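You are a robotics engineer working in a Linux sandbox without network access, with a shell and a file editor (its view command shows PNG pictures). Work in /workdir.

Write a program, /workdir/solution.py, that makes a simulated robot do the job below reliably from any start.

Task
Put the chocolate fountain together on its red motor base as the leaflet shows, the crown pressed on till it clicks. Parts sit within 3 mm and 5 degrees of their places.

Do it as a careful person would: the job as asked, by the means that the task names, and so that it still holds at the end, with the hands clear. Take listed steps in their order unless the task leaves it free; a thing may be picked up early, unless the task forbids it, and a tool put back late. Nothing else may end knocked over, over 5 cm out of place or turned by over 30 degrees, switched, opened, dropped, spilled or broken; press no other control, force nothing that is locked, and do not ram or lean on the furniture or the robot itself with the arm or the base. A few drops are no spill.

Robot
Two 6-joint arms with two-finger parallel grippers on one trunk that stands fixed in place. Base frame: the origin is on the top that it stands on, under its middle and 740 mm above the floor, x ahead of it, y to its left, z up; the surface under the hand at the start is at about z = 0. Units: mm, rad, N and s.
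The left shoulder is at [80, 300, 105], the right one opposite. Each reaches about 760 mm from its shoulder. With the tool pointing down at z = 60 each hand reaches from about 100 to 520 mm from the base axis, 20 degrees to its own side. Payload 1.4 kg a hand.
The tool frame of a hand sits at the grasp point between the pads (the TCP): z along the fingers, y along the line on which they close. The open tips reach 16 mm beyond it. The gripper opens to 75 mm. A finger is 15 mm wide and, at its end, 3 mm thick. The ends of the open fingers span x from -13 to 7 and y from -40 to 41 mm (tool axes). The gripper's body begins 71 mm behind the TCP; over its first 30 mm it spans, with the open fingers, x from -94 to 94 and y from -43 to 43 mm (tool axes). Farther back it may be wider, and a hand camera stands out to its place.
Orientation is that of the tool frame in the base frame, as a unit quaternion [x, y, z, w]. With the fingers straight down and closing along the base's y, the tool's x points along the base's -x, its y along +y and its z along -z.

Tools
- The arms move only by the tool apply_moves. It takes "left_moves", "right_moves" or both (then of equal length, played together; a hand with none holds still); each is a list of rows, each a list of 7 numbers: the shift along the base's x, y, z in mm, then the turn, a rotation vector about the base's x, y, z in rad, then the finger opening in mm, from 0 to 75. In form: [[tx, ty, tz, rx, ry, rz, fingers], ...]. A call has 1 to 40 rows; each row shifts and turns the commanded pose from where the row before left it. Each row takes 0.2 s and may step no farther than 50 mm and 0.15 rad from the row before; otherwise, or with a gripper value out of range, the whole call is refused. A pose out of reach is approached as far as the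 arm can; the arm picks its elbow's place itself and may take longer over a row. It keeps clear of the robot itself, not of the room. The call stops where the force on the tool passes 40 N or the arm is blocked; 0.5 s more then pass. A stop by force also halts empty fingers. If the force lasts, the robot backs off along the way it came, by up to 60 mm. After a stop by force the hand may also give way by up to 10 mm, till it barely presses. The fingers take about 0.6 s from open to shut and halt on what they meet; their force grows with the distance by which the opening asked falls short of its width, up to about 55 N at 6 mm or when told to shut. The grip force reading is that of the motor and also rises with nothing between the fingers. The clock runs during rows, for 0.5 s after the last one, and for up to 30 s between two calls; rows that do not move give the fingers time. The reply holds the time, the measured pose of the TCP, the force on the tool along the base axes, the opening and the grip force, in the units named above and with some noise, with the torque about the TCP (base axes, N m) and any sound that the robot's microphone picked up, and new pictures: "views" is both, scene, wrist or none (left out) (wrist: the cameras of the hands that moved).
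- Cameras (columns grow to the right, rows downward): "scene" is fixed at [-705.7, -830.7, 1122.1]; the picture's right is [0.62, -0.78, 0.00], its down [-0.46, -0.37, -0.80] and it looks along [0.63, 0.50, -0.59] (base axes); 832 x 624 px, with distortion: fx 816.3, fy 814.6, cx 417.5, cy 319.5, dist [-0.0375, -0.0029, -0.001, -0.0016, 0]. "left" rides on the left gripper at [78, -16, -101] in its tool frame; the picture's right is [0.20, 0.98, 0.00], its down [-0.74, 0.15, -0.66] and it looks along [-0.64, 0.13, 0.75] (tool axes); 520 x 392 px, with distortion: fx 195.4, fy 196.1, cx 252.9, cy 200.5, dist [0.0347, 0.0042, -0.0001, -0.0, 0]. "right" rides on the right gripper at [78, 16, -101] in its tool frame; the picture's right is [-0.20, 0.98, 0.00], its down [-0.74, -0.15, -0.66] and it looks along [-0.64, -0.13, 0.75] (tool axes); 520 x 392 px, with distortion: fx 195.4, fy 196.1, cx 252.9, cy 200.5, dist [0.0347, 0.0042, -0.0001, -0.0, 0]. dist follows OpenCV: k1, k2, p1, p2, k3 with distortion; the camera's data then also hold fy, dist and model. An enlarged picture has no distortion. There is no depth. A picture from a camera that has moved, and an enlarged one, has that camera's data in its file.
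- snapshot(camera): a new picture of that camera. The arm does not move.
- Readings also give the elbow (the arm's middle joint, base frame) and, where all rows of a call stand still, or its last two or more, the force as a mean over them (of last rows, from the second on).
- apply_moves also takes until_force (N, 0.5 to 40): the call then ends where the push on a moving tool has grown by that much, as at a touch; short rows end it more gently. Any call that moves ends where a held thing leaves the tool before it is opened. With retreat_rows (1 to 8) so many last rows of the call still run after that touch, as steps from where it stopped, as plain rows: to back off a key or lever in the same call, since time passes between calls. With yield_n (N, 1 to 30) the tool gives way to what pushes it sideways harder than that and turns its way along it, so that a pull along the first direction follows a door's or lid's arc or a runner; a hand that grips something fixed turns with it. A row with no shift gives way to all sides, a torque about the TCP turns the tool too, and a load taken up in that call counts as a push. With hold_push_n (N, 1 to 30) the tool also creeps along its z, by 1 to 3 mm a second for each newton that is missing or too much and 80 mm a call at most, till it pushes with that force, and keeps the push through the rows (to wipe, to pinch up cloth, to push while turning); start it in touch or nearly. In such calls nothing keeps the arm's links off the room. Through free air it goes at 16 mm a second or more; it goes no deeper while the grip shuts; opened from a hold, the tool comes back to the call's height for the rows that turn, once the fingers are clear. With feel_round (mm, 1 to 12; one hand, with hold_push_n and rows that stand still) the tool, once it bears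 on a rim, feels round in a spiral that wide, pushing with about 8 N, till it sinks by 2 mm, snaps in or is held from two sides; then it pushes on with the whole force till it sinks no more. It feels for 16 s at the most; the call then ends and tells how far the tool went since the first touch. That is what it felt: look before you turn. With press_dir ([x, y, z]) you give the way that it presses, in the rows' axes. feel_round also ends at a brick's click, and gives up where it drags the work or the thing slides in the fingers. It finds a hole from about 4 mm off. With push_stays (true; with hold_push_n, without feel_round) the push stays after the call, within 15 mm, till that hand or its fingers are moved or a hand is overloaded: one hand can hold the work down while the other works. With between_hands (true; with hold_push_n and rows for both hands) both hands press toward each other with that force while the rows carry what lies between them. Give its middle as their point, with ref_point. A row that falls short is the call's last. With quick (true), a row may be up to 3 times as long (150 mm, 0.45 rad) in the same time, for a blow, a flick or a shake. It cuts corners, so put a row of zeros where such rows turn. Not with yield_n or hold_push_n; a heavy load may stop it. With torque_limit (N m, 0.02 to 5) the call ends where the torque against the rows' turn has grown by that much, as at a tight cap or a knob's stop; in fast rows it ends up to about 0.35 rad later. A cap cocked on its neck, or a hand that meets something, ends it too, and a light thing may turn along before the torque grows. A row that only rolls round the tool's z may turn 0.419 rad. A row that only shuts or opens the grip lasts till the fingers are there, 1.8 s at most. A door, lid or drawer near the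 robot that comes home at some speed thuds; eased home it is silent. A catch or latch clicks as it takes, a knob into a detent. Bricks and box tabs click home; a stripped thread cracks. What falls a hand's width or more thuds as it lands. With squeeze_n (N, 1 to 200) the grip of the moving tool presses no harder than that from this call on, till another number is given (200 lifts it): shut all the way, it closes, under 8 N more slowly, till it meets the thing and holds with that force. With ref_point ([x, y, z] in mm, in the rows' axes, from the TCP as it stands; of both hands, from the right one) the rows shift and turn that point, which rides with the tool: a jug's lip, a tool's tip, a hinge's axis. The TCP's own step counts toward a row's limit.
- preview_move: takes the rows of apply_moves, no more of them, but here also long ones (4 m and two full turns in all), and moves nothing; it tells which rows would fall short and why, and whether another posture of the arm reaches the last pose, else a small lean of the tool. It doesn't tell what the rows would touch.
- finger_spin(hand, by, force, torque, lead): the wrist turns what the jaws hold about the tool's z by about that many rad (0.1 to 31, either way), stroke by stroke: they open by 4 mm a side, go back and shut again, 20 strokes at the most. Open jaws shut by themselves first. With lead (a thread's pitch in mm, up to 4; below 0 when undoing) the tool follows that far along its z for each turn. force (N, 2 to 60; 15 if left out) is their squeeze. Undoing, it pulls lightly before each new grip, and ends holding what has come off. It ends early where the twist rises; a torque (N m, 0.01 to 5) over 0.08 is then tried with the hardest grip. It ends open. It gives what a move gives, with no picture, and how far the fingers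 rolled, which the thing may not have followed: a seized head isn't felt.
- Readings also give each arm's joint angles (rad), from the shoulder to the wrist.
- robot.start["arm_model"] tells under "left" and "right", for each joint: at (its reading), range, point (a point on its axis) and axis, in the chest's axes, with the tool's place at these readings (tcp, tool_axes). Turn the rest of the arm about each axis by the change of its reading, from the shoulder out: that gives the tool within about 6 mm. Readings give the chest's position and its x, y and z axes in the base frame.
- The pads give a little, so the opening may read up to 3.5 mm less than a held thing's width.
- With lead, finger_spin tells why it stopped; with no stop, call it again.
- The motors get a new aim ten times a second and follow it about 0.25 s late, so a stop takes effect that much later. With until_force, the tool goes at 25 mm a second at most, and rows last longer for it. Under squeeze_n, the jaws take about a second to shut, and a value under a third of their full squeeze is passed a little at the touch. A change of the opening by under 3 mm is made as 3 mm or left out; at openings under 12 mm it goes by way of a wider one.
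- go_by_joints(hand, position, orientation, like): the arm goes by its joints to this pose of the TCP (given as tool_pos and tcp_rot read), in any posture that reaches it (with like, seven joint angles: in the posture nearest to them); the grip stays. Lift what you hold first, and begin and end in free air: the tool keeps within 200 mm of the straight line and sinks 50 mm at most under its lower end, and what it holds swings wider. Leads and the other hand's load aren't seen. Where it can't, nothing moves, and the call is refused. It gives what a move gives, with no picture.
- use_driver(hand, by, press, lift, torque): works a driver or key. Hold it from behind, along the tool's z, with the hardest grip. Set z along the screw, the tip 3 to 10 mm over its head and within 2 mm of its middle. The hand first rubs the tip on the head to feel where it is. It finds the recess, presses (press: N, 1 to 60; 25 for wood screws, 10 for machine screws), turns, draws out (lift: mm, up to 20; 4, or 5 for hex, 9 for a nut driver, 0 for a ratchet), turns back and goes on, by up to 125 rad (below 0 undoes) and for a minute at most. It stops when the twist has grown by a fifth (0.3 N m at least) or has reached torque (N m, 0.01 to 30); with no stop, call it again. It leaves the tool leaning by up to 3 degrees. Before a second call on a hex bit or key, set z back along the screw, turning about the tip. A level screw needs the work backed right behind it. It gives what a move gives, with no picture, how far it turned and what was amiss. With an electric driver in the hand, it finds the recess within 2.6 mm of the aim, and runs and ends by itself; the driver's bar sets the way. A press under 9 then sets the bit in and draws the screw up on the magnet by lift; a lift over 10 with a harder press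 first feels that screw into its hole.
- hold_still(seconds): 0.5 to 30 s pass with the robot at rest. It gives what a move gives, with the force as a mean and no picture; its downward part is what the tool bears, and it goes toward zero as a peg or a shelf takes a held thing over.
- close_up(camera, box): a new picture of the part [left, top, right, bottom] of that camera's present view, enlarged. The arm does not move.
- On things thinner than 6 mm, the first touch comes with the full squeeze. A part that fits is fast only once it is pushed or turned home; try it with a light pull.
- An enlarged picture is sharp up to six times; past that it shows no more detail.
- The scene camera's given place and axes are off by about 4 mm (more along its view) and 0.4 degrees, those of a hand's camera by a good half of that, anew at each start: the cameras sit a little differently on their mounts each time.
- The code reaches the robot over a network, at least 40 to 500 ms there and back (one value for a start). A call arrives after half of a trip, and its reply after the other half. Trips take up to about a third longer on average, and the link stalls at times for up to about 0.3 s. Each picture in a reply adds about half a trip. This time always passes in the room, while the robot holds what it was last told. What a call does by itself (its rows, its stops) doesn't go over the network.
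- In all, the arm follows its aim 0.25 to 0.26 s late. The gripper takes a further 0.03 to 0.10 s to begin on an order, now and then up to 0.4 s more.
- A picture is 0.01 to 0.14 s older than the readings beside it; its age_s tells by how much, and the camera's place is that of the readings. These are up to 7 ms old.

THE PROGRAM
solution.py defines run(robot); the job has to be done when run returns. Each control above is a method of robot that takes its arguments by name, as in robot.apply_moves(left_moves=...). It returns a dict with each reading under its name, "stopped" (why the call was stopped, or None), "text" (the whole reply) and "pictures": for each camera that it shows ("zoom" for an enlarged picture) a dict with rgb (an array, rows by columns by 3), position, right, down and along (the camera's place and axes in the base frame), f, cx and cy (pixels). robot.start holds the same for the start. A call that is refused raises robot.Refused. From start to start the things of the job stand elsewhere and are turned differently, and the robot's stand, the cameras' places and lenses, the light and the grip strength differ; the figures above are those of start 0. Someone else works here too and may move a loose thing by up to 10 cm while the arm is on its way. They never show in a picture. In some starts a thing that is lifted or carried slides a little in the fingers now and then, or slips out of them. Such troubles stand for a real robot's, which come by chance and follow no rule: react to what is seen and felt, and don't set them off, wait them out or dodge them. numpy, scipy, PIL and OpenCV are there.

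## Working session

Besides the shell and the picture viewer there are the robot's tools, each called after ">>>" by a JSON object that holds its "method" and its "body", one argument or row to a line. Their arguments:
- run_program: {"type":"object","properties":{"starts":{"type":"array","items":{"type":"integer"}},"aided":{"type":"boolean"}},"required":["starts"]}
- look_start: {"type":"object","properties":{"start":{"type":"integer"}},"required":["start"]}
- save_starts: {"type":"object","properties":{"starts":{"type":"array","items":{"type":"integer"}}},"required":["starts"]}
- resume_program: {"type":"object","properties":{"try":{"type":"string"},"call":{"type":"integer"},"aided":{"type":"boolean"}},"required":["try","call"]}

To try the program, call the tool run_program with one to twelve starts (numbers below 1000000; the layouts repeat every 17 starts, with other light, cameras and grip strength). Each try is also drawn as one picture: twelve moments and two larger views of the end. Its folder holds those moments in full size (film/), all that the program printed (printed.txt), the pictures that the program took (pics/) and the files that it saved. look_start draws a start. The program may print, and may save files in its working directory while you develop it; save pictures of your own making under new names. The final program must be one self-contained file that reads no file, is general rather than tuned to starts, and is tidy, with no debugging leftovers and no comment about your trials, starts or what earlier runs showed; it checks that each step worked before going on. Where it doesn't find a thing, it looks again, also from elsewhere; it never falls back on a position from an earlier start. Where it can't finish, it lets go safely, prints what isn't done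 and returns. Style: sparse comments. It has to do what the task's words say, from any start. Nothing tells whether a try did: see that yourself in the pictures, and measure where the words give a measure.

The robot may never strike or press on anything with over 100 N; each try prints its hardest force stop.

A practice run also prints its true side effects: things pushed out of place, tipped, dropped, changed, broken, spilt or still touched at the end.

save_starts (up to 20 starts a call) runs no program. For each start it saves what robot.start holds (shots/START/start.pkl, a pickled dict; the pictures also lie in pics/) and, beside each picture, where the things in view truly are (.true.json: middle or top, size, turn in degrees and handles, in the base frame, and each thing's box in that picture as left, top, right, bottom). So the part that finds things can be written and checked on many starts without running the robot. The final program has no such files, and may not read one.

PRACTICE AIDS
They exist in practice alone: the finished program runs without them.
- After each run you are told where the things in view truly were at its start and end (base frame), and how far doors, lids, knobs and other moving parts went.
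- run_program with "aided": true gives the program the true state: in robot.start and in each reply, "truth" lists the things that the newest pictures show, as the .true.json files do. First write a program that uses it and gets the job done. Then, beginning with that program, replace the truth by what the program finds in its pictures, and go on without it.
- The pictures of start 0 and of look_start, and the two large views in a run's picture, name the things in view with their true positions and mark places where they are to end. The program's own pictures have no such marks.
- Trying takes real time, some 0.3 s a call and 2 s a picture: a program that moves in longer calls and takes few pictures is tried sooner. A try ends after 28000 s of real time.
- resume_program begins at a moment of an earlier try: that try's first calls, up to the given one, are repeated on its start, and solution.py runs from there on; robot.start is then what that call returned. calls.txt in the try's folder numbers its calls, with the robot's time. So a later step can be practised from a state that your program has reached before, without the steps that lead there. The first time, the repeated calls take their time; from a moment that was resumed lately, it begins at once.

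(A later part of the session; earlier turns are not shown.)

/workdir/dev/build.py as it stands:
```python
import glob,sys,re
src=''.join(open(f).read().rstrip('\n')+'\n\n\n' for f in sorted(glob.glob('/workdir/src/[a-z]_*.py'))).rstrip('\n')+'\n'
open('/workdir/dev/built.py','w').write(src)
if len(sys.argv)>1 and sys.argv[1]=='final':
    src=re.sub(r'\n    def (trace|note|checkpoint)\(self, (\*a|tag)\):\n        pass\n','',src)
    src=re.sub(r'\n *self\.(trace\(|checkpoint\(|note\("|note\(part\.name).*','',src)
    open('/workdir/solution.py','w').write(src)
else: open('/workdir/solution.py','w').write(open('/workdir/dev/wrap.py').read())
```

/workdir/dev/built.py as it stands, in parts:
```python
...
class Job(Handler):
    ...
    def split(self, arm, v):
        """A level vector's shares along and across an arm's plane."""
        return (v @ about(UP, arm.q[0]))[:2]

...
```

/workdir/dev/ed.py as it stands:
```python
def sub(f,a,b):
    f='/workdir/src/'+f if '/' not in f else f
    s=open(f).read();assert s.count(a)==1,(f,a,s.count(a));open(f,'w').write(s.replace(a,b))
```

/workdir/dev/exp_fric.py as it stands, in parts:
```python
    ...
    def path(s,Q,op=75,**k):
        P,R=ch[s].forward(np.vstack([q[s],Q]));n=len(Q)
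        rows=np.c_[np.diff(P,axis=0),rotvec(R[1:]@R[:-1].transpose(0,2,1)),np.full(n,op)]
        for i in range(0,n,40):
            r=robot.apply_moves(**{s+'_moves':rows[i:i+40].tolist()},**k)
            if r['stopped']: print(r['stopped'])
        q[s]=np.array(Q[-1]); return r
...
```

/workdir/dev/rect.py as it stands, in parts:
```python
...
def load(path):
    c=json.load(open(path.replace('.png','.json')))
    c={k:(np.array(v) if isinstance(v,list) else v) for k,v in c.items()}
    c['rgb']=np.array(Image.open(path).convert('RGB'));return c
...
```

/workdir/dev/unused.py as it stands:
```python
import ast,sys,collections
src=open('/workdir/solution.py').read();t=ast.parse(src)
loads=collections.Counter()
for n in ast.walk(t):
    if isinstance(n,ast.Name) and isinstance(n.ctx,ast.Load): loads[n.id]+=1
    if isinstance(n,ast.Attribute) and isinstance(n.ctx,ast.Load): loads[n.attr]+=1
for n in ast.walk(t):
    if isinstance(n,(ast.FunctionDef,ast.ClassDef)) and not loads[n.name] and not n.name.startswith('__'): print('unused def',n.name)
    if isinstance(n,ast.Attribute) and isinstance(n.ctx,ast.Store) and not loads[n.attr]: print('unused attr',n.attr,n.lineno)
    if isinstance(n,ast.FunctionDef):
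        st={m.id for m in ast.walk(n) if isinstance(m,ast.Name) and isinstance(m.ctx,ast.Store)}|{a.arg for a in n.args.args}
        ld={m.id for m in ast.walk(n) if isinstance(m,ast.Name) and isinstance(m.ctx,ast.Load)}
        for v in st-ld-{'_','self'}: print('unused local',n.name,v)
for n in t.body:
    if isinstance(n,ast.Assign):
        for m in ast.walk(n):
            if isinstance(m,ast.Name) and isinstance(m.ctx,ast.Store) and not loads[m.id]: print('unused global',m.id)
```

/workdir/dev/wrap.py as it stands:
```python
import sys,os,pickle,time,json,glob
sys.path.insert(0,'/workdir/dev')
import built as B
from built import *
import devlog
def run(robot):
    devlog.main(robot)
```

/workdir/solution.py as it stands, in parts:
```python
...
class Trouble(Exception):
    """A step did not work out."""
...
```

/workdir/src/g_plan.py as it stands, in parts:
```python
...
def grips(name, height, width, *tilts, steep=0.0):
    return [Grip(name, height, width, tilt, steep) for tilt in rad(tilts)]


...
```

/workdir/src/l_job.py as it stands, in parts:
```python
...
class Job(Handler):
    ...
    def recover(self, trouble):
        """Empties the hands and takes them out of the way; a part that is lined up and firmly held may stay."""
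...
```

```bash
cd /workdir && sed -n 1480,1983p solution.py
```

```text
                    arm.glide(p + way, R, stride=4, free=False)
            part.lay(part.body, 5)
            self.let_go(arm)
            self.look(arm.camera, part)

    def footprints(self, but):
        return KDTree(level(np.vstack([self.clutter, *(part.body.cloud(12) for part in self.known([but]))])))

    def in_work_area(self, points):
        return (points[:, :2] @ self.borders[:, :2].T + self.borders[:, 2] < 0).all(1)

    def free_places(self, part, count):
        """Poses for a part on the bare table, well away from everything else."""
        things = self.footprints(part)
        places = TABLE[(self.bare > 0) & (TABLE[..., 0] > 100)]
        found, fallen = [], part.body.axis[2] < 0.7
        for place in RNG.permutation(places[self.in_work_area(places)])[:3000]:
            lying = part.name == "auger" or fallen and (part.name == "crown" or part.name == "tower" and len(found) % 3)
            body = resting(part.name, place, polar(RNG.uniform(-np.pi, np.pi)) if lying else UP)
            cloud = level(body.cloud(20))
            if self.in_work_area(cloud).all() and cloud[:, 0].min() > 80 and things.query(cloud)[0].min() > 25:
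                found.append(body)
            if len(found) == count:
                break
        return found

    def set_down(self, arm, body):
        part = arm.load
        R = self.best_grasp(self.space(arm), body, arm.grip)[1]
        self.travel(arm, arm.solve(*pose_for(part.local, body.foot + 45 * UP, body.axis, R))[0])
        for height in (30, 15, 5, -1.5):
            part.loosen(0.3)
            for camera in (arm.camera, self.scene):
                self.look(camera, part)
            p, R = pose_for(part.local, body.foot + height * UP, body.axis, R)
            arm.glide(p, R, stride=5, free=False)
            if arm.pose()[0][2] > p[2] + 6:
                break
        part.lay(part.body, 1.5)
        self.let_go(arm)
        self.look(arm.camera, part)

    def put_aside(self, arm):
        """Sets the load down on the table near the hand."""
        space, here = self.space(arm), arm.load.body.middle
        merit, body = best_of((self.best_grasp(space, body, arm.grip)[0] / (200 + norm(body.middle - here)), body)
                              for body in self.free_places(arm.load, 150))
        if merit <= 0:
            raise Blocked("there is no room to set the %s down" % arm.load.name)
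        self.set_down(arm, body)

    def relay(self, part, finishes):
        """Moves a part to a place where one of the finishes (merit, arm, grip) can take it."""
        spaces = {arm: self.space(arm, [part]) for arm in self.arms}
        starts = [(self.best_grasp(spaces[arm], part.body, grip)[0] * self.whim() * 0.93 ** rank, arm, grip)
                  for arm in self.arms for rank, grip in enumerate(relay_grips(part.body))]
        starts = sorted((s for s in starts if s[0] > 0), key=lambda s: -s[0])[:4]
        best = (0, None, None, None)
        for body in self.free_places(part, 100 if part.body.axis[2] > 0.7 else 400) if starts else ():
            then = max([0] + [merit * self.best_grasp(spaces[arm], body, grip)[0] for merit, arm, grip in finishes])
            then /= 1 + norm(body.middle - part.body.middle) / 1500
            for merit, arm, grip in starts:
                if merit * then > best[0]:
                    merit *= then * self.best_grasp(spaces[arm], body, grip)[0]
                    best = best_of([best, (merit, arm, grip, body)])
        _, arm, grip, body = best
        if arm is None:
            raise Blocked("no hand can get at the %s" % part.name)
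        self.take(arm, part, grip)
        self.set_down(arm, body)


CRAMPED = 0.12
# Where to aim after each miss at a gate: across the arm's plane, in units of the gate's room.
SIDESTEPS = (0, 0, 1.2, -1.2, 0, 2.2, -2.2)
# Directions in a hand camera's view that the fingers leave free, and how good each is.
FRAMINGS = np.array([(0, -0.43, 1), (0.5, -0.45, 0.75), (-0.5, -0.45, 0.75), (0.85, -0.1, 0.4), (-0.85, -0.1, 0.4),
                     (1, 0.2, 0.25), (-1, 0.2, 0.25)])


def stations(camera, target):
    """Places from where a hand's camera sees a target; for each, tool poses and how well they frame it."""
    heading, distance, dip = combinations(np.arange(24) * np.pi / 12, [190, 225, 270, 340, 440], rad([12, 24, 36]))
    ways = (polar(heading) * np.cos(dip)[:, None] - np.outer(np.sin(dip), UP))[:, None]
    eyes = target - distance[:, None, None] * ways
    framing, roll = combinations(range(len(FRAMINGS)), np.arange(12) * np.pi / 6)
    sights = unit(level(FRAMINGS[framing]) + UP) @ camera.axes
    R = hand_rotation(heading, rad(73) - dip)[:, None]
    R = rot(ways * roll[:, None]) @ rot(swing(apply(R, sights), ways)) @ R
    return eyes[:, 0], eyes - R @ camera.pivot, R, np.outer(np.cos(dip), FRAMINGS[framing, 2])


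class Job(Handler):
    """Builds the fountain."""
    ATTEMPTS = 15

    def __init__(self, robot):
        super().__init__(robot)
        self.clicked, self.unseen, self.outposts = False, 0, []

    def placings(self, load, R, foot=None):
        """For each of the tool's axes R: its way down onto the support, or onto where that is going to stand."""
        step = STEPS[load.name]
        P, R = pose_for(load, self.parts[step.support].body.foot if foot is None else foot, UP, R)
        return P[:, None] + np.outer(np.linspace(step.hover + 12, step.seat, 4), UP), R

    def best_placing(self, arm, load, grip, foot=None):
        lines, R = self.placings(load, hand_rotation(HEADINGS, np.arccos(-load.axis[2])), foot)
        merit = self.space(arm, [self.parts[load.name]], self.base.body.foot).merit(lines, R[:, None], grip.open)
        spare = arm.solve(lines[:, 0] + 20 * unit(level(lines[:, 0] - arm.chain.foot)), R)[1]
        merit = np.minimum(merit, np.maximum(spare / 0.22, 0.03))
        return merit.max(), R[merit.argmax()]

    def finishes(self, part):
        """The arms and grips that can put a part on, with their merits."""
        options = [(self.best_placing(arm, grip.load, grip)[0] * 0.9 ** rank * self.whim(), arm, grip)
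                   for arm in self.arms for rank, grip in enumerate(STEPS[part.name].grips)]
        return [option for option in options if option[0] > 0]

    def ease(self, shift):
        """How well the hands could put the upper parts on with the base shifted."""
        foot = self.base.body.at(STEPS["basin"].seat + STEPS["tower"].seat) + shift
        return min(max(self.best_placing(arm, grip.load, grip, foot)[0] for arm in self.arms for grip in step.grips)
                   for step in (STEPS["large"], STEPS["auger"], STEPS["crown"]))

    def make_room(self):
        """Moves the bare base a little, once, if the hands could not get at the top of the fountain."""
        if self.stack[1:] or self.base.lifted or self.ease(0) > CRAMPED:
            return
        things, cloud = self.footprints(self.base), level(self.base.body.cloud(20))
        shifts = [shift for shift in 42 * polar(HEADINGS[::3]) if things.query(cloud + shift)[0].min() > 15]
        merit, shift = best_of((self.ease(shift), shift) for shift in shifts)
        if merit > 2 * CRAMPED:
            self.nudge(self.base, shift)

    def fetch(self, part):
        """Gets a part into a hand that can put it on, if need be by way of another place."""
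        for last in (False, False, True):
            finishes = self.finishes(part)
            merit, arm, grip = best_of(((merit * self.best_grasp(self.around(arm, part), part.body, grip)[0], arm, grip)
                                        for merit, arm, grip in finishes), 3)
            if merit > (0 if last or part.on else 0.22 * best_of(finishes)[0]):
                self.take(arm, part, grip)
                return arm
            if last or part.on:
                break
            self.relay(part, finishes)
            self.rest()
        raise Blocked("no hand can both take the %s and put it on" % part.name)

    def rest(self):
        """Parks the empty hands, as a rule first the one that is nearer the fountain."""
        foot = self.base.body.foot if self.base.guess else 0
        for arm in sorted(self.arms, key=lambda arm: norm(level(arm.pose()[0] - foot)), reverse=self.setbacks % 3 == 2):
            if not arm.load:
                self.park(arm)

    def watch(self, worker, postures, target):
        """Brings the free hand to where its camera adds most to what the other cameras see of a place."""
        arm, posture = self.other(worker), postures[len(postures) // 3]
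        eyes, P, R, framing = stations(arm.camera, target)
        space = self.space(arm, postures=list(postures))
        merit = space.merit(P.reshape(-1, 1, 3), R.reshape(-1, 1, 3, 3), 75).reshape(framing.shape) * framing
        best = np.arange(len(eyes)), merit.argmax(1)
        goals, merit = arm.solve(P[best], R[best])[0], merit[best]
        points = target + np.array([20 * polar(a) + z * UP for a in (0.0, 2.1, 4.2) for z in (-30, -10, 10)])
        blockers = [MAST, *worker.blockers(posture)]

        def clear(eye, hiders):
            return 1 - np.any([b.blocks(points, eye) for b in hiders], 0).mean()

        def sight(eye):
            return np.eye(3) - np.outer(unit(target - eye), unit(target - eye))

        known = np.diag([0.01, 0.01, 0.15]) + sum(0.5 * sight(eye) for eye in self.outposts[-1:])
        if worker.load and worker.load.name != "auger":
            p, axes = worker.pose(posture)
            known += sight(p + axes @ worker.camera.pivot)
        scene = self.scene.aim().eye
        for i in np.flatnonzero(merit > 0):
            free = clear(eyes[i], blockers)
            info = known + free * min(225 / norm(target - eyes[i]), 0.95) ** 2 * sight(eyes[i])
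            info += 0.3 * clear(scene, [*blockers, Balls(*arm.balls(goals[i], 75))]) ** 2 * sight(scene)
            merit[i] *= self.whim() * free / np.trace(np.linalg.inv(info)[:2, :2]) ** 0.8
        for i in np.argsort(-merit)[:4]:
            if merit[i] > 0 and self.space(arm).route(goals[i], 75) is not None:
                arm.width = 75
                self.travel(arm, goals[i])
                self.outposts += [eyes[i]] * bool(worker.load)
                return [arm.camera]
        return []

    def offset(self, part):
        """A part's height on its support, its sideways error where it goes in, and its lean."""
        step = STEPS[part.name]
        body, support = part.body, self.parts[step.support].body
        height = (body.foot - support.foot) @ support.axis
        probe = step.mouth + max(step.gates[-1][0] - height, 0) * (part.name == "auger")
        return height, level(body.at(probe) - support.at(height + probe)), norm(body.axis - support.axis)

    def observe(self, cameras, part, near=False):
        support = self.parts[STEPS[part.name].support]
        part.loosen(0.3)
        support.rock()
        focus = support.body.at(support.body.shape.height) if near and part.name == "auger" else None
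        there, held = [], []
        for camera in cameras:
            found = self.look(camera, support, part, doubts=(0, 2.5) if any(held) else (0, 2.5, 7), focus=focus)
            there, held = there + found[:1], held + found[1:]
        self.unseen = 0 if any(held) else self.unseen + (False in held)
        if self.unseen > 2:
            raise Trouble("the %s has shifted in the fingers" % part.name)
        return any(there)

    def split(self, arm, v):
        """A level vector's shares along and across an arm's plane."""
        return (v @ about(UP, arm.q[0]))[:2]

    def shift(self, arm, height, along=0.0, across=0.0, straighten=False, free=True):
        """Takes the load to a height, and along and across the arm's plane, with as few joints as will do."""
        (p, R), body, now = arm.pose(), arm.load.body, self.offset(arm.load)[0]
        centre, ahead = body.at(STEPS[body.name].mouth), polar(arm.q[0])
        side, lean = np.cross(UP, ahead), swing(body.axis, UP)
        yaw = across / ((centre - arm.chain.foot) @ ahead)
        turn = about(UP, yaw) @ rot(lean if straighten else side * (lean @ side))
        goal = centre + along * ahead + across * side + (height - now) * UP
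        arm.glide(goal + turn @ (p - centre), turn @ R, stride=5, free=free)

    def probe(self, arm, cameras, gate):
        """Lowers the load past an edge; tells whether it got through or came to rest on it."""
        part = arm.load
        for depth in STEPS[part.name].depths:
            self.shift(arm, gate - depth, free=False)
            if self.offset(part)[0] < gate - depth + 4:
                self.observe(cameras, part, True)
            height, error, _ = self.offset(part)
            if height > gate - depth + 4 or norm(error) > 8:
                break
        else:
            return True
        if part.name == "auger" and abs(height - gate) < 6:
            # Resting on the rim fixes the height, and with it the depth along the camera's line of sight.
            row = shifted(part.body.foot)[2] @ (part.jacobian() - self.parts["tower"].jacobian())
            self.belief.learn(row, gate - height, 0.5)
        return False

    def pass_gate(self, arm, cameras, gate, room):
        """Lines the load up just above an edge and lowers it past; returns whether it got through."""
        part, step = arm.load, STEPS[arm.load.name]
        aim, misses, tries = np.array([-0.4, 0]), 0, 0
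        for i in range(45):
            self.observe(cameras, part, i % 4 > 0)
            height, error, _ = self.offset(part)
            if height < gate - step.depths[-1] + 4:
                if norm(error) > 8:
                    raise Trouble("the %s went past the fountain" % part.name)
                return True
            along, across = self.split(arm, error) - aim
            allowed = (0.55 * room + 0.04 * misses) * (1 + 0.1 * tries)
            upright = norm(level(part.body.axis)) < 0.02 + 0.002 * tries
            if height > gate + 3 + 3 * room or abs(across) > allowed or abs(along) > allowed + 0.4 or not upright:
                self.shift(arm, max(gate + 2.5, height - 30), -along, -across * (abs(across) > allowed), not upright)
                tries += 1
                continue
            if self.probe(arm, cameras, gate):
                return True
            if step.guided and gate == step.gates[-1][0]:
                return False
            if misses == len(SIDESTEPS):
                break
            slide = self.split(arm, self.offset(part)[1])[0]
            aim = np.array([-np.sign(slide) * (0.9, 0.3, 1.4, -0.3)[misses % 4], min(room, 1.8) * SIDESTEPS[misses]])
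            misses, tries = misses + 1, 0
            self.shift(arm, gate + 2.5, aim[0] - slide)
        raise Trouble("the %s would not go on" % part.name)

    def confine(self, part, height):
        """A point of the auger that is inside the tower cannot be far from the tower's axis."""
        tower = self.parts["tower"]
        for way in (EX, EY):
            point, body = part.body.at(height), tower.body
            miss = way @ (body.at((point - body.foot) @ body.axis) - point)
            part.loosen(max(abs(miss) - 2, 0))
            self.belief.learn(way @ shifted(point)[:3] @ (part.jacobian() - tower.jacobian()), miss, 1.3)

    def sink(self, arm, cameras):
        """Lowers the auger down the tower, keeping it in the middle."""
        part, goal = arm.load, np.inf
        for _ in range(10):
            for inside in (0, SHAPES["tower"].height - self.offset(part)[0]):
                self.confine(part, inside)
            height, error, _ = self.offset(part)
            if height < PIN + 33:
                return
            stuck, leaning = height > goal + 10, norm(level(part.body.axis)) > 0.015
            self.shift(arm, height + (8 if stuck else -5), *self.split(arm, -error), leaning)
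            goal = max(self.offset(part)[0] - 25, PIN + 8)
            self.shift(arm, goal, free=False)
            self.observe(cameras, part)
        raise Trouble("the auger sticks in the tower")

    def find_pin(self, arm, cameras):
        """Swings the auger's foot about inside the tower, dabbing, until its socket sinks over the drive pin."""
        part = arm.load
        for i in range(30):
            if i % 6 == 0:
                self.observe(cameras, part)
            base, tower = self.base.body, self.parts["tower"].body
            aim = base.at(base.shape.height + 3) + 0.7 * np.sqrt(i) * polar(2.4 * i)
            p, R = pose_for(part.local, aim, unit(tower.at(tower.shape.height) - aim), arm.pose()[1])
            for drop in (0, 11):
                arm.glide(p - drop * UP, R, stride=5, free=False)
            if self.offset(part)[0] < PIN - 4:
                self.observe(cameras, part)
                if self.offset(part)[0] < PIN - 3.5:
                    return
        raise Trouble("the auger would not go on its pin")

    def over_fountain(self, part, reach):
        height, error, _ = self.offset(part)
        return norm(error) < reach and height < STEPS[part.name].hover + 8

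    def put_on(self, arm):
        part, step = arm.load, STEPS[arm.load.name]
        support, R, threaded = self.parts[step.support], arm.pose()[1], self.over_fountain(part, 12)
        if not threaded:
            merit, R = self.best_placing(arm, part.local, arm.grip)
            if merit <= 0:
                raise Trouble("the %s cannot be brought over the fountain" % part.name)
        lines, R = self.placings(part.local, R[None])
        postures = arm.solve(lines[0], np.repeat(R, lines.shape[1], 0))[0]
        if not threaded:
            self.travel(arm, postures[0])
        cameras = self.watch(arm, postures, support.body.at(step.gates[0][0] + step.mouth)) + [arm.camera, self.scene]
        self.unseen = 0
        self.base.loosen(1.5)
        if not any([self.observe(cameras, part) for _ in range(2)]):
            raise Lost(self.base)
        if not threaded:
            arm.glide(*pose_for(part.local, support.body.at(step.hover), UP, R[0]))
        if all(self.pass_gate(arm, cameras, *gate) for gate in step.gates):
            if part.name == "auger":
                self.sink(arm, cameras)
                self.find_pin(arm, cameras)
            self.shift(arm, step.stop, free=False)
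        return cameras

    def press(self, arm):
        """Presses the crown down harder and harder until it clicks."""
        arm.fingers(0, squeeze_n=200)
        rest = arm.command
        for force in (4, 8, 12, 16, 20, 24, 28, 31, 34, 37):
            if not self.snapped(arm):
                arm.push(rest, arm.load.body.middle, force)
        arm.push(rest, arm.load.body.middle, 0)

    def snapped(self, arm):
        self.clicked = self.clicked or "snap" in arm.heard or "click" in arm.heard
        return self.clicked

    def inspect(self, part, cameras):
        """Tells whether a part is in its place on the fountain, or None if it is not on it at all."""
        step, support = STEPS[part.name], self.parts[STEPS[part.name].support]
        part.put(Body(part.name, step.seat * UP), Part.SEATED, 1.5, support)
        support.rock()
        for camera in cameras:
            self.look(camera, support, doubts=(0,))
        choices = [Body(part.name, support.body.at(height), support.body.axis) for height in step.rests]
        best, views = self.likeliest(part, cameras, choices)
        if best is None:
            return None
        part.put(Body(part.name, step.rests[best] * UP), Part.ASKEW, 1.0 if part.name == "auger" else 1.5, support)
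        for camera, view in views:
            self.measure(camera, view, part, (0, 2.5))
        height, error, lean = self.offset(part)
        if abs(height - step.seat) > 2.8 or norm(error) > 6 or lean > 0.075:
            return False
        part.put(Body(part.name, step.seat * UP), Part.SEATED, 1.5, support)
        for camera, view in views:
            self.measure(camera, view, part, (0,))
        return True

    def search(self, part):
        """Looks for a part on the fountain, then on the table; tells whether it is in its place."""
        step, foot, placed = STEPS[part.name], self.base.body.foot, None
        if part.lifted:
            idle = max(self.arms, key=lambda arm: abs(norm(arm.chain.foot - foot) - 480))
            cameras = self.watch(idle, [idle.q], self.parts[step.support].body.at(step.gates[-1][0] + step.mouth))
            placed = self.inspect(part, cameras + [self.scene])
        if placed is None and not self.find([part]):
            self.base.lost = bool(self.stack[1:])
            raise Trouble("the %s is nowhere to be seen" % part.name)
        return placed

    def attempt(self, part):
        """One go at a part; it returns only with the part in its place."""
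        step = STEPS[part.name]
        arm = next((arm for arm in self.arms if arm.load), None)
        if arm is None:
            if self.base.lost and not self.find_fountain():
                raise Trouble("the motor base is nowhere to be seen")
            if not part.lost and not part.on and self.settle(self.scene).sees(part.body.cloud(15)).all():
                part.lost = self.look(self.scene, part)[0] is False
            if part.lost and self.search(part) and (part.name != "crown" or self.clicked):
                return
            self.make_room()
            self.rest()
            arm = self.fetch(part)
            arm.heard = ""
        cameras = self.put_on(arm)
        if part.name == "crown":
            self.press(arm)
        part.put(Body(part.name, step.seat * UP), Part.SEATED, 1.5, self.parts[step.support])
        self.let_go(arm)
        if not self.inspect(part, cameras) or part.name == "crown" and not self.snapped(arm):
            raise Lost(part)

    def lift_off(self, arm):
        """Raises the load off the fountain; once it is free it may go aslant."""
        step = STEPS[arm.load.name]
        if self.offset(arm.load)[0] < step.gates[0][0] - 3:
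            self.shift(arm, step.gates[0][0] + 5, free=False)
        for along in (0, -60, 40):
            with contextlib.suppress(OutOfReach):
                return self.shift(arm, step.hover + 15, along, free=False)

    def unload(self, arm, firm):
        """Leaves the load on the fountain if it is far enough on, or else sets it down beside it."""
        part, step = arm.load, STEPS[arm.load.name]
        height = self.offset(part)[0]
        far_on = step.rests[-1] + (3 if part.name == "auger" else -3) if firm else step.gates[0][0] + 3
        if self.over_fountain(part, 12) and height < far_on:
            self.snapped(arm)
            part.put(Body(part.name, height * UP), Part.ASKEW, 1.5, self.parts[step.support])
            part.lost = True
            return self.let_go(arm)
        if self.over_fountain(part, 45):
            self.lift_off(arm)
        self.rest()
        self.put_aside(arm)

    def recover(self, trouble):
        """Empties the hands and takes them out of the way; a part that is lined up and firmly held may stay."""
        self.setbacks += 1
        if isinstance(trouble, Lost):
            trouble.part.lost = True
        stay = trouble and not isinstance(trouble, OutOfReach) and self.setbacks % 3 and not self.base.lost
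        for arm in self.arms:
            firm = arm.load and self.check_load(arm)
            if arm.load:
                if not (stay and firm and self.over_fountain(arm.load, 12)):
                    self.unload(arm, firm)
            elif arm.width < 75:
                arm.fingers(max(arm.width, arm.grip.open))
                self.withdraw(arm)
                arm.width = 75
        self.rest()

    def look_closer(self, part):
        """Surveys the table anew from all sides: the map, or the place of the part, may be wrong."""
        if not any(arm.load for arm in self.arms):
            self.find([] if part.on else [part], thorough=True)

    def install(self, part):
        self.setbacks, self.outposts, trouble = 0, [], None
        for _ in range(self.ATTEMPTS):
            try:
                if trouble:
                    self.recover(trouble)
                if isinstance(trouble, Blocked) and self.setbacks % 4 == 1:
                    self.look_closer(part)
                if part not in self.stack:
                    self.attempt(part)
                    self.stack.append(part)
                return self.rest()
            except Trouble as new:
                trouble = new
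        raise trouble

    def give_up(self):
        for _ in range(3):
            try:
                return self.recover(None)
            except (Trouble, self.robot.Refused):
                pass

    def survey(self):
        self.rise()
        self.find(list(self.parts.values()), thorough=True)
        corners = np.vstack([arm.chain.foot for arm in self.arms] + [part.body.cloud(25) for part in self.known()])
        self.borders = ConvexHull(corners[:, :2]).equations


def run(robot):
    job = Job(robot)
    try:
        job.survey()
        for name in STEPS:
            job.install(job.parts[name])
        print("The fountain is put together and its crown has clicked.")
    except (Trouble, robot.Refused) as trouble:
        job.give_up()
        left = [name for name in STEPS if job.parts[name] not in job.stack]
        print("Stopped, because %s. Not put on: %s." % (trouble, ", ".join(left) or "nothing"))
```

```bash
cd /workdir && cat > dev/lastzooms.py <<'EOF'
import sys,glob,cv2,numpy as np
tiles=[]
for r in sys.argv[1:]:
    fs=sorted(glob.glob('/workdir/runs/%s/pics/*_zoom.png'%r),key=lambda f:int(f.split('/')[-1].split('_')[0]))
    for f in (fs[-3],fs[-1]):
        im=cv2.resize(cv2.imread(f),(300,226))
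        cv2.putText(im,r[-3:],(5,18),0,0.6,(255,255,0),2)
        tiles.append(im)
while len(tiles)%6: tiles.append(tiles[0]*0)
cv2.imwrite('/workdir/pics/b.png',np.vstack([np.hstack(tiles[i:i+6]) for i in range(0,len(tiles),6)]))
EOF
python dev/lastzooms.py $(for s in $(seq 121 132); do echo 061_start$s; done)
```

```text
(no output)
```

View /workdir/pics/a.png

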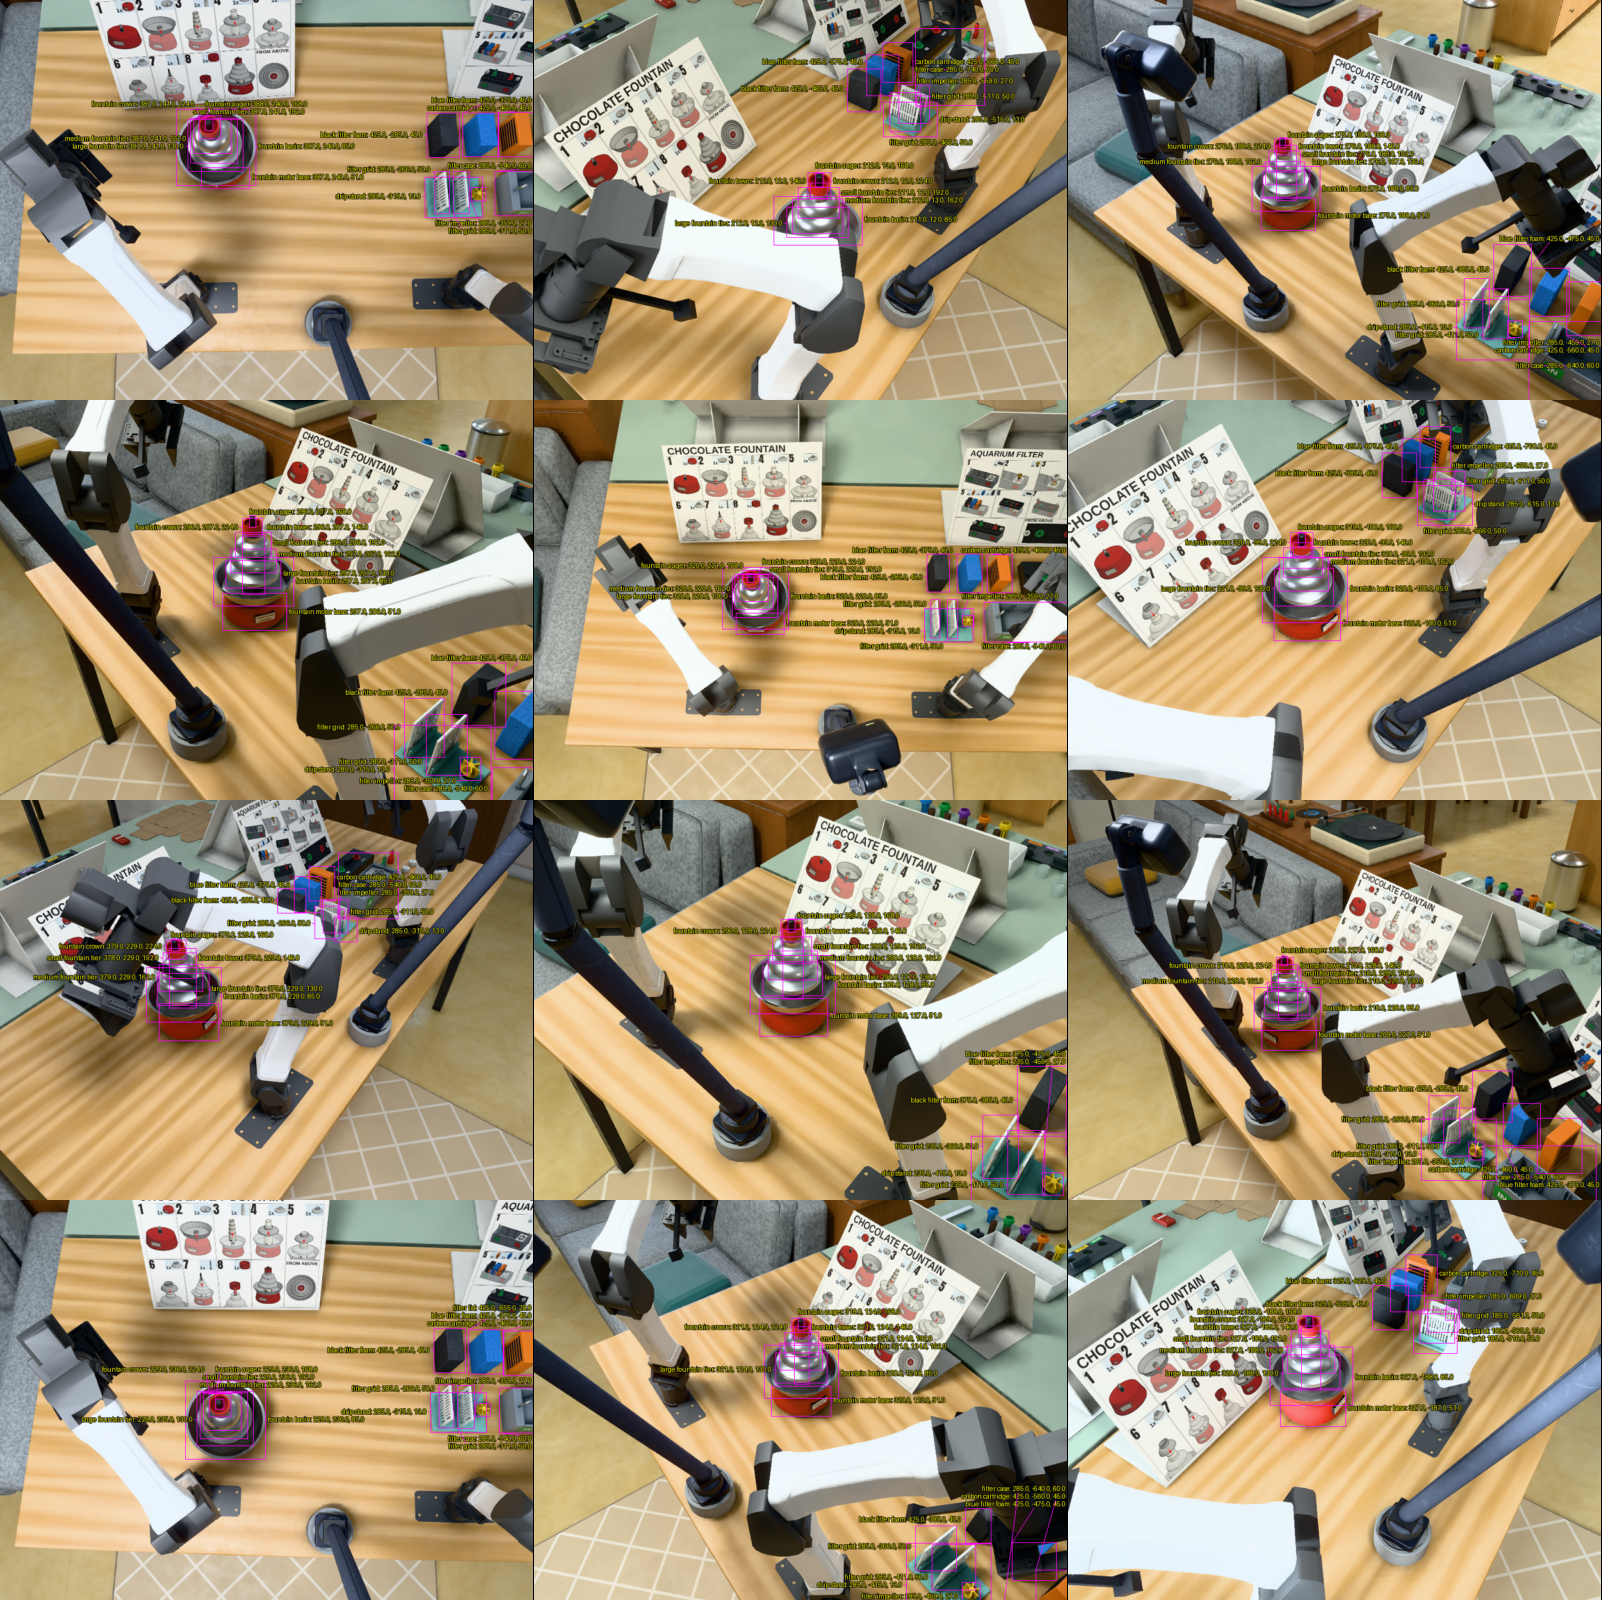

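View /workdir/pics/b.png

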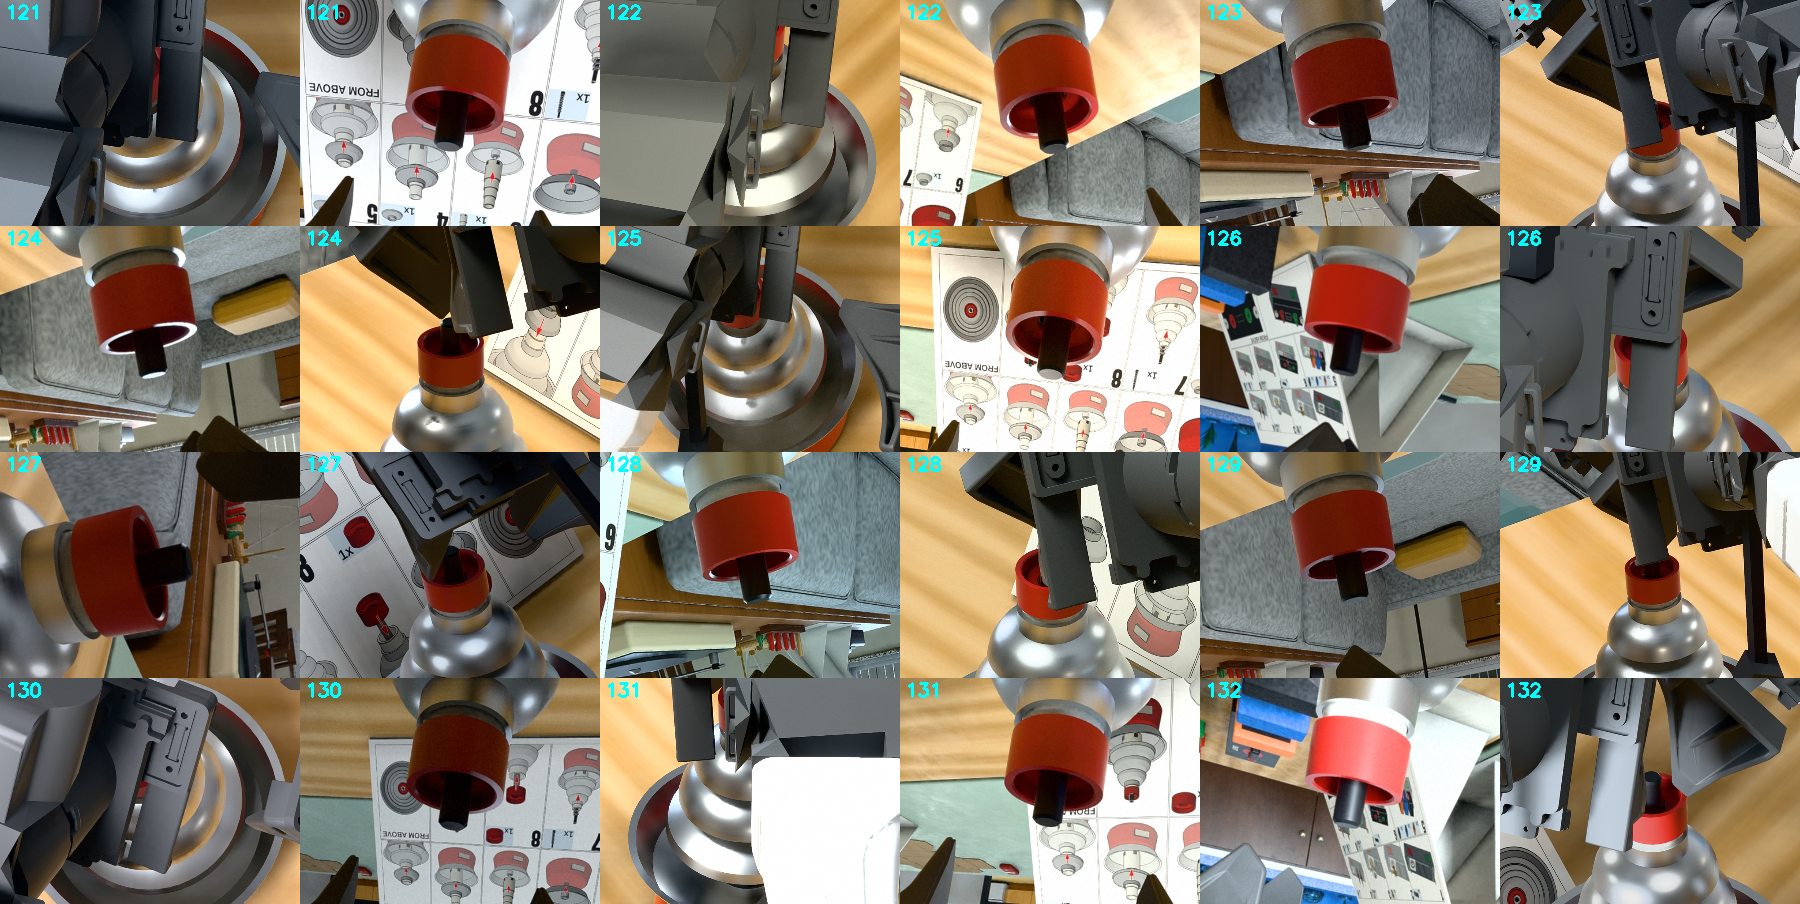

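```bash
cd /workdir && ls src && grep -n "slipped in the fingers" src/* && grep -n -A18 "def install" src/* && cat src/m_run.py && cat dev/ed.py
```

```text
a_base.py
b_shapes.py
c_kin.py
d_vision.py
e_belief.py
f_arm.py
g_plan.py
h_bench.py
i_find.py
j_survey.py
k_handle.py
l_job.py
m_run.py
src/f_arm.py:111:                raise Trouble("the %s slipped in the fingers" % self.load.name)
src/l_job.py:401:    def install(self, part):
src/l_job.py-402-        self.setbacks, self.outposts, trouble = 0, [], None
src/l_job.py-403-        for _ in range(self.ATTEMPTS):
src/l_job.py-404-            try:
src/l_job.py-405-                if trouble:
src/l_job.py-406-                    self.recover(trouble)
src/l_job.py-407-                if isinstance(trouble, Blocked) and self.setbacks % 4 == 1:
src/l_job.py-408-                    self.look_closer(part)
src/l_job.py-409-                if part not in self.stack:
src/l_job.py-410-                    self.attempt(part)
src/l_job.py-411-                    self.stack.append(part)
src/l_job.py-412-                return self.rest()
src/l_job.py-413-            except Trouble as new:
src/l_job.py-414-                trouble = new
src/l_job.py-415-            self.note("TROUBLE", trouble)
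src/l_job.py-416-        raise trouble
src/l_job.py-417-
src/l_job.py-418-    def give_up(self):
src/l_job.py-419-        for _ in range(3):
def run(robot):
    job = Job(robot)
    try:
        job.survey()
        for name in STEPS:
            job.install(job.parts[name])
        print("The fountain is put together and its crown has clicked.")
    except (Trouble, robot.Refused) as trouble:
        job.give_up()
        left = [name for name in STEPS if job.parts[name] not in job.stack]
        print("Stopped, because %s. Not put on: %s." % (trouble, ", ".join(left) or "nothing"))
def sub(f,a,b):
    f='/workdir/src/'+f if '/' not in f else f
    s=open(f).read();assert s.count(a)==1,(f,a,s.count(a));open(f,'w').write(s.replace(a,b))
```

```bash
cd /workdir/dev && python - <<'EOF'
from ed import sub
sub('f_arm.py','''raise Trouble("the %s slipped in the fingers" % self.load.name)''','''raise Trouble("the %s slipped %s the fingers" % (self.load.name, "in" if self.pinch > 5 else "out of"))''')
sub('l_job.py','''                if trouble:
                    self.recover(trouble)
''','''                if trouble:
                    print("Trying the %s again, because %s." % (part.name, trouble))
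                    self.recover(trouble)
''')
sub('l_job.py','''            except Trouble as new:''','''            except (Trouble, self.robot.Refused) as new:''')
EOF
cd /workdir && grep -n '"large"\|"medium"\|"small"' src/*.py | head -20; python dev/build.py final && python dev/unused.py; awk 'length>120' solution.py | head; python -c "import solution; print('ok')"; diff solution.py dev/bak/solution_061.py
```

```text
src/b_shapes.py:78:    "large": tier_shape(22.5, (60, 0, 1), (58, 8.15, 1), (42, 17)),
src/b_shapes.py:79:    "medium": tier_shape(20, (49, 0, 1), (47.6, 6.2), (36.6, 17.6)),
src/b_shapes.py:80:    "small": tier_shape(17.5, (38, 0, 1), (36, 7.5), (29.8, 17.3)),
src/g_plan.py:54:    "large": Step("tower", 164, [(135.5, 4), (105.2, 2.6), (75.2, 1.2)], 43.5, grips("large", 23, 50, 48, 44, 54),
src/g_plan.py:56:    "medium": Step("tower", 164, [(135.5, 2.6), (105.2, 1.2)], 75.7, grips("medium", 23, 45, 42, 48, 35, 54),
src/g_plan.py:58:    "small": Step("tower", 164, [(135.5, 0.6)], 105.7, grips("small", 23, 40, 42, 48, 35, 54), mouth=18.5),
src/i_find.py:1:TIERS = ("large", "medium", "small")
src/l_job.py:52:                   for step in (STEPS["large"], STEPS["auger"], STEPS["crown"]))
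ok
752c752
<                 raise Trouble("the %s slipped %s the fingers" % (self.load.name, "in" if self.pinch > 5 else "out of"))
---
>                 raise Trouble("the %s slipped in the fingers" % self.load.name)
1948d1947
<                     print("Trying the %s again, because %s." % (part.name, trouble))
1956c1955
<             except (Trouble, self.robot.Refused) as new:
---
>             except Trouble as new:
```

```bash
cd /workdir && cat dev/build.py; grep -ln "large" dev/*.py
```

```text
import glob,sys,re
src=''.join(open(f).read().rstrip('\n')+'\n\n\n' for f in sorted(glob.glob('/workdir/src/[a-z]_*.py'))).rstrip('\n')+'\n'
open('/workdir/dev/built.py','w').write(src)
if len(sys.argv)>1 and sys.argv[1]=='final':
    src=re.sub(r'\n    def (trace|note|checkpoint)\(self, (\*a|tag)\):\n        pass\n','',src)
    src=re.sub(r'\n *self\.(trace\(|checkpoint\(|note\("|note\(part\.name).*','',src)
    open('/workdir/solution.py','w').write(src)
else: open('/workdir/solution.py','w').write(open('/workdir/dev/wrap.py').read())
dev/built.py
dev/bundle.py
dev/d3.py
dev/dbg3.py
dev/devlog.py
dev/util.py
```

```bash
cd /workdir && python - <<'EOF'
import sys; sys.path.insert(0,'dev')
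from ed import sub
sub('g_plan.py','''43.5, grips("large", 23, 50, 48, 44, 54),
                  mouth=18.5, guided=True),''','''43.5,
                       grips("large", 23, 50, 48, 44, 54), mouth=18.5, guided=True),''')
sub('g_plan.py','''75.7, grips("medium", 23, 45, 42, 48, 35, 54),
                   mouth=18.5, guided=True),''','''75.7,
                        grips("medium", 23, 45, 42, 48, 35, 54), mouth=18.5, guided=True),''')
sub('/workdir/dev/build.py','''    open('/workdir/solution.py','w').write(src)
''','''    src=re.sub(r'"(large|medium|small)"',r'"\\1 tier"',src)
    open('/workdir/solution.py','w').write(src)
''')
EOF
python dev/build.py final && python dev/unused.py; awk 'length>120' solution.py | head; python -c "import solution; print('ok', list(solution.STEPS), solution.PAINT)"; diff solution.py dev/bak/solution_061.py; grep -nE "\b(large|medium|small)\b" solution.py | grep -v tier; cp solution.py dev/bak/solution_062.py
```

```text
ok ['basin', 'tower', 'large tier', 'medium tier', 'small tier', 'auger', 'crown'] {'base': 'red', 'crown': 'red', 'tower': 'pale', 'auger': 'dark', 'basin': 'steel', 'large tier': 'steel', 'medium tier': 'steel', 'small tier': 'steel'}
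180,182c180,182
<     "large tier": tier_shape(22.5, (60, 0, 1), (58, 8.15, 1), (42, 17)),
<     "medium tier": tier_shape(20, (49, 0, 1), (47.6, 6.2), (36.6, 17.6)),
<     "small tier": tier_shape(17.5, (38, 0, 1), (36, 7.5), (29.8, 17.3)),
---
>     "large": tier_shape(22.5, (60, 0, 1), (58, 8.15, 1), (42, 17)),
>     "medium": tier_shape(20, (49, 0, 1), (47.6, 6.2), (36.6, 17.6)),
>     "small": tier_shape(17.5, (38, 0, 1), (36, 7.5), (29.8, 17.3)),
752c752
<                 raise Trouble("the %s slipped %s the fingers" % (self.load.name, "in" if self.pinch > 5 else "out of"))
---
>                 raise Trouble("the %s slipped in the fingers" % self.load.name)
854,858c854,858
<     "large tier": Step("tower", 164, [(135.5, 4), (105.2, 2.6), (75.2, 1.2)], 43.5,
<                        grips("large tier", 23, 50, 48, 44, 54), mouth=18.5, guided=True),
<     "medium tier": Step("tower", 164, [(135.5, 2.6), (105.2, 1.2)], 75.7,
<                         grips("medium tier", 23, 45, 42, 48, 35, 54), mouth=18.5, guided=True),
<     "small tier": Step("tower", 164, [(135.5, 0.6)], 105.7, grips("small tier", 23, 40, 42, 48, 35, 54), mouth=18.5),
---
>     "large": Step("tower", 164, [(135.5, 4), (105.2, 2.6), (75.2, 1.2)], 43.5, grips("large", 23, 50, 48, 44, 54),
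>                   mouth=18.5, guided=True),
>     "medium": Step("tower", 164, [(135.5, 2.6), (105.2, 1.2)], 75.7, grips("medium", 23, 45, 42, 48, 35, 54),
>                    mouth=18.5, guided=True),
>     "small": Step("tower", 164, [(135.5, 0.6)], 105.7, grips("small", 23, 40, 42, 48, 35, 54), mouth=18.5),
1084c1084
< TIERS = ("large tier", "medium tier", "small tier")
---
> TIERS = ("large", "medium", "small")
1603c1603
<                    for step in (STEPS["large tier"], STEPS["auger"], STEPS["crown"]))
---
>                    for step in (STEPS["large"], STEPS["auger"], STEPS["crown"]))
1948d1947
<                     print("Trying the %s again, because %s." % (part.name, trouble))
1956c1955
<             except (Trouble, self.robot.Refused) as new:
---
>             except Trouble as new:
```

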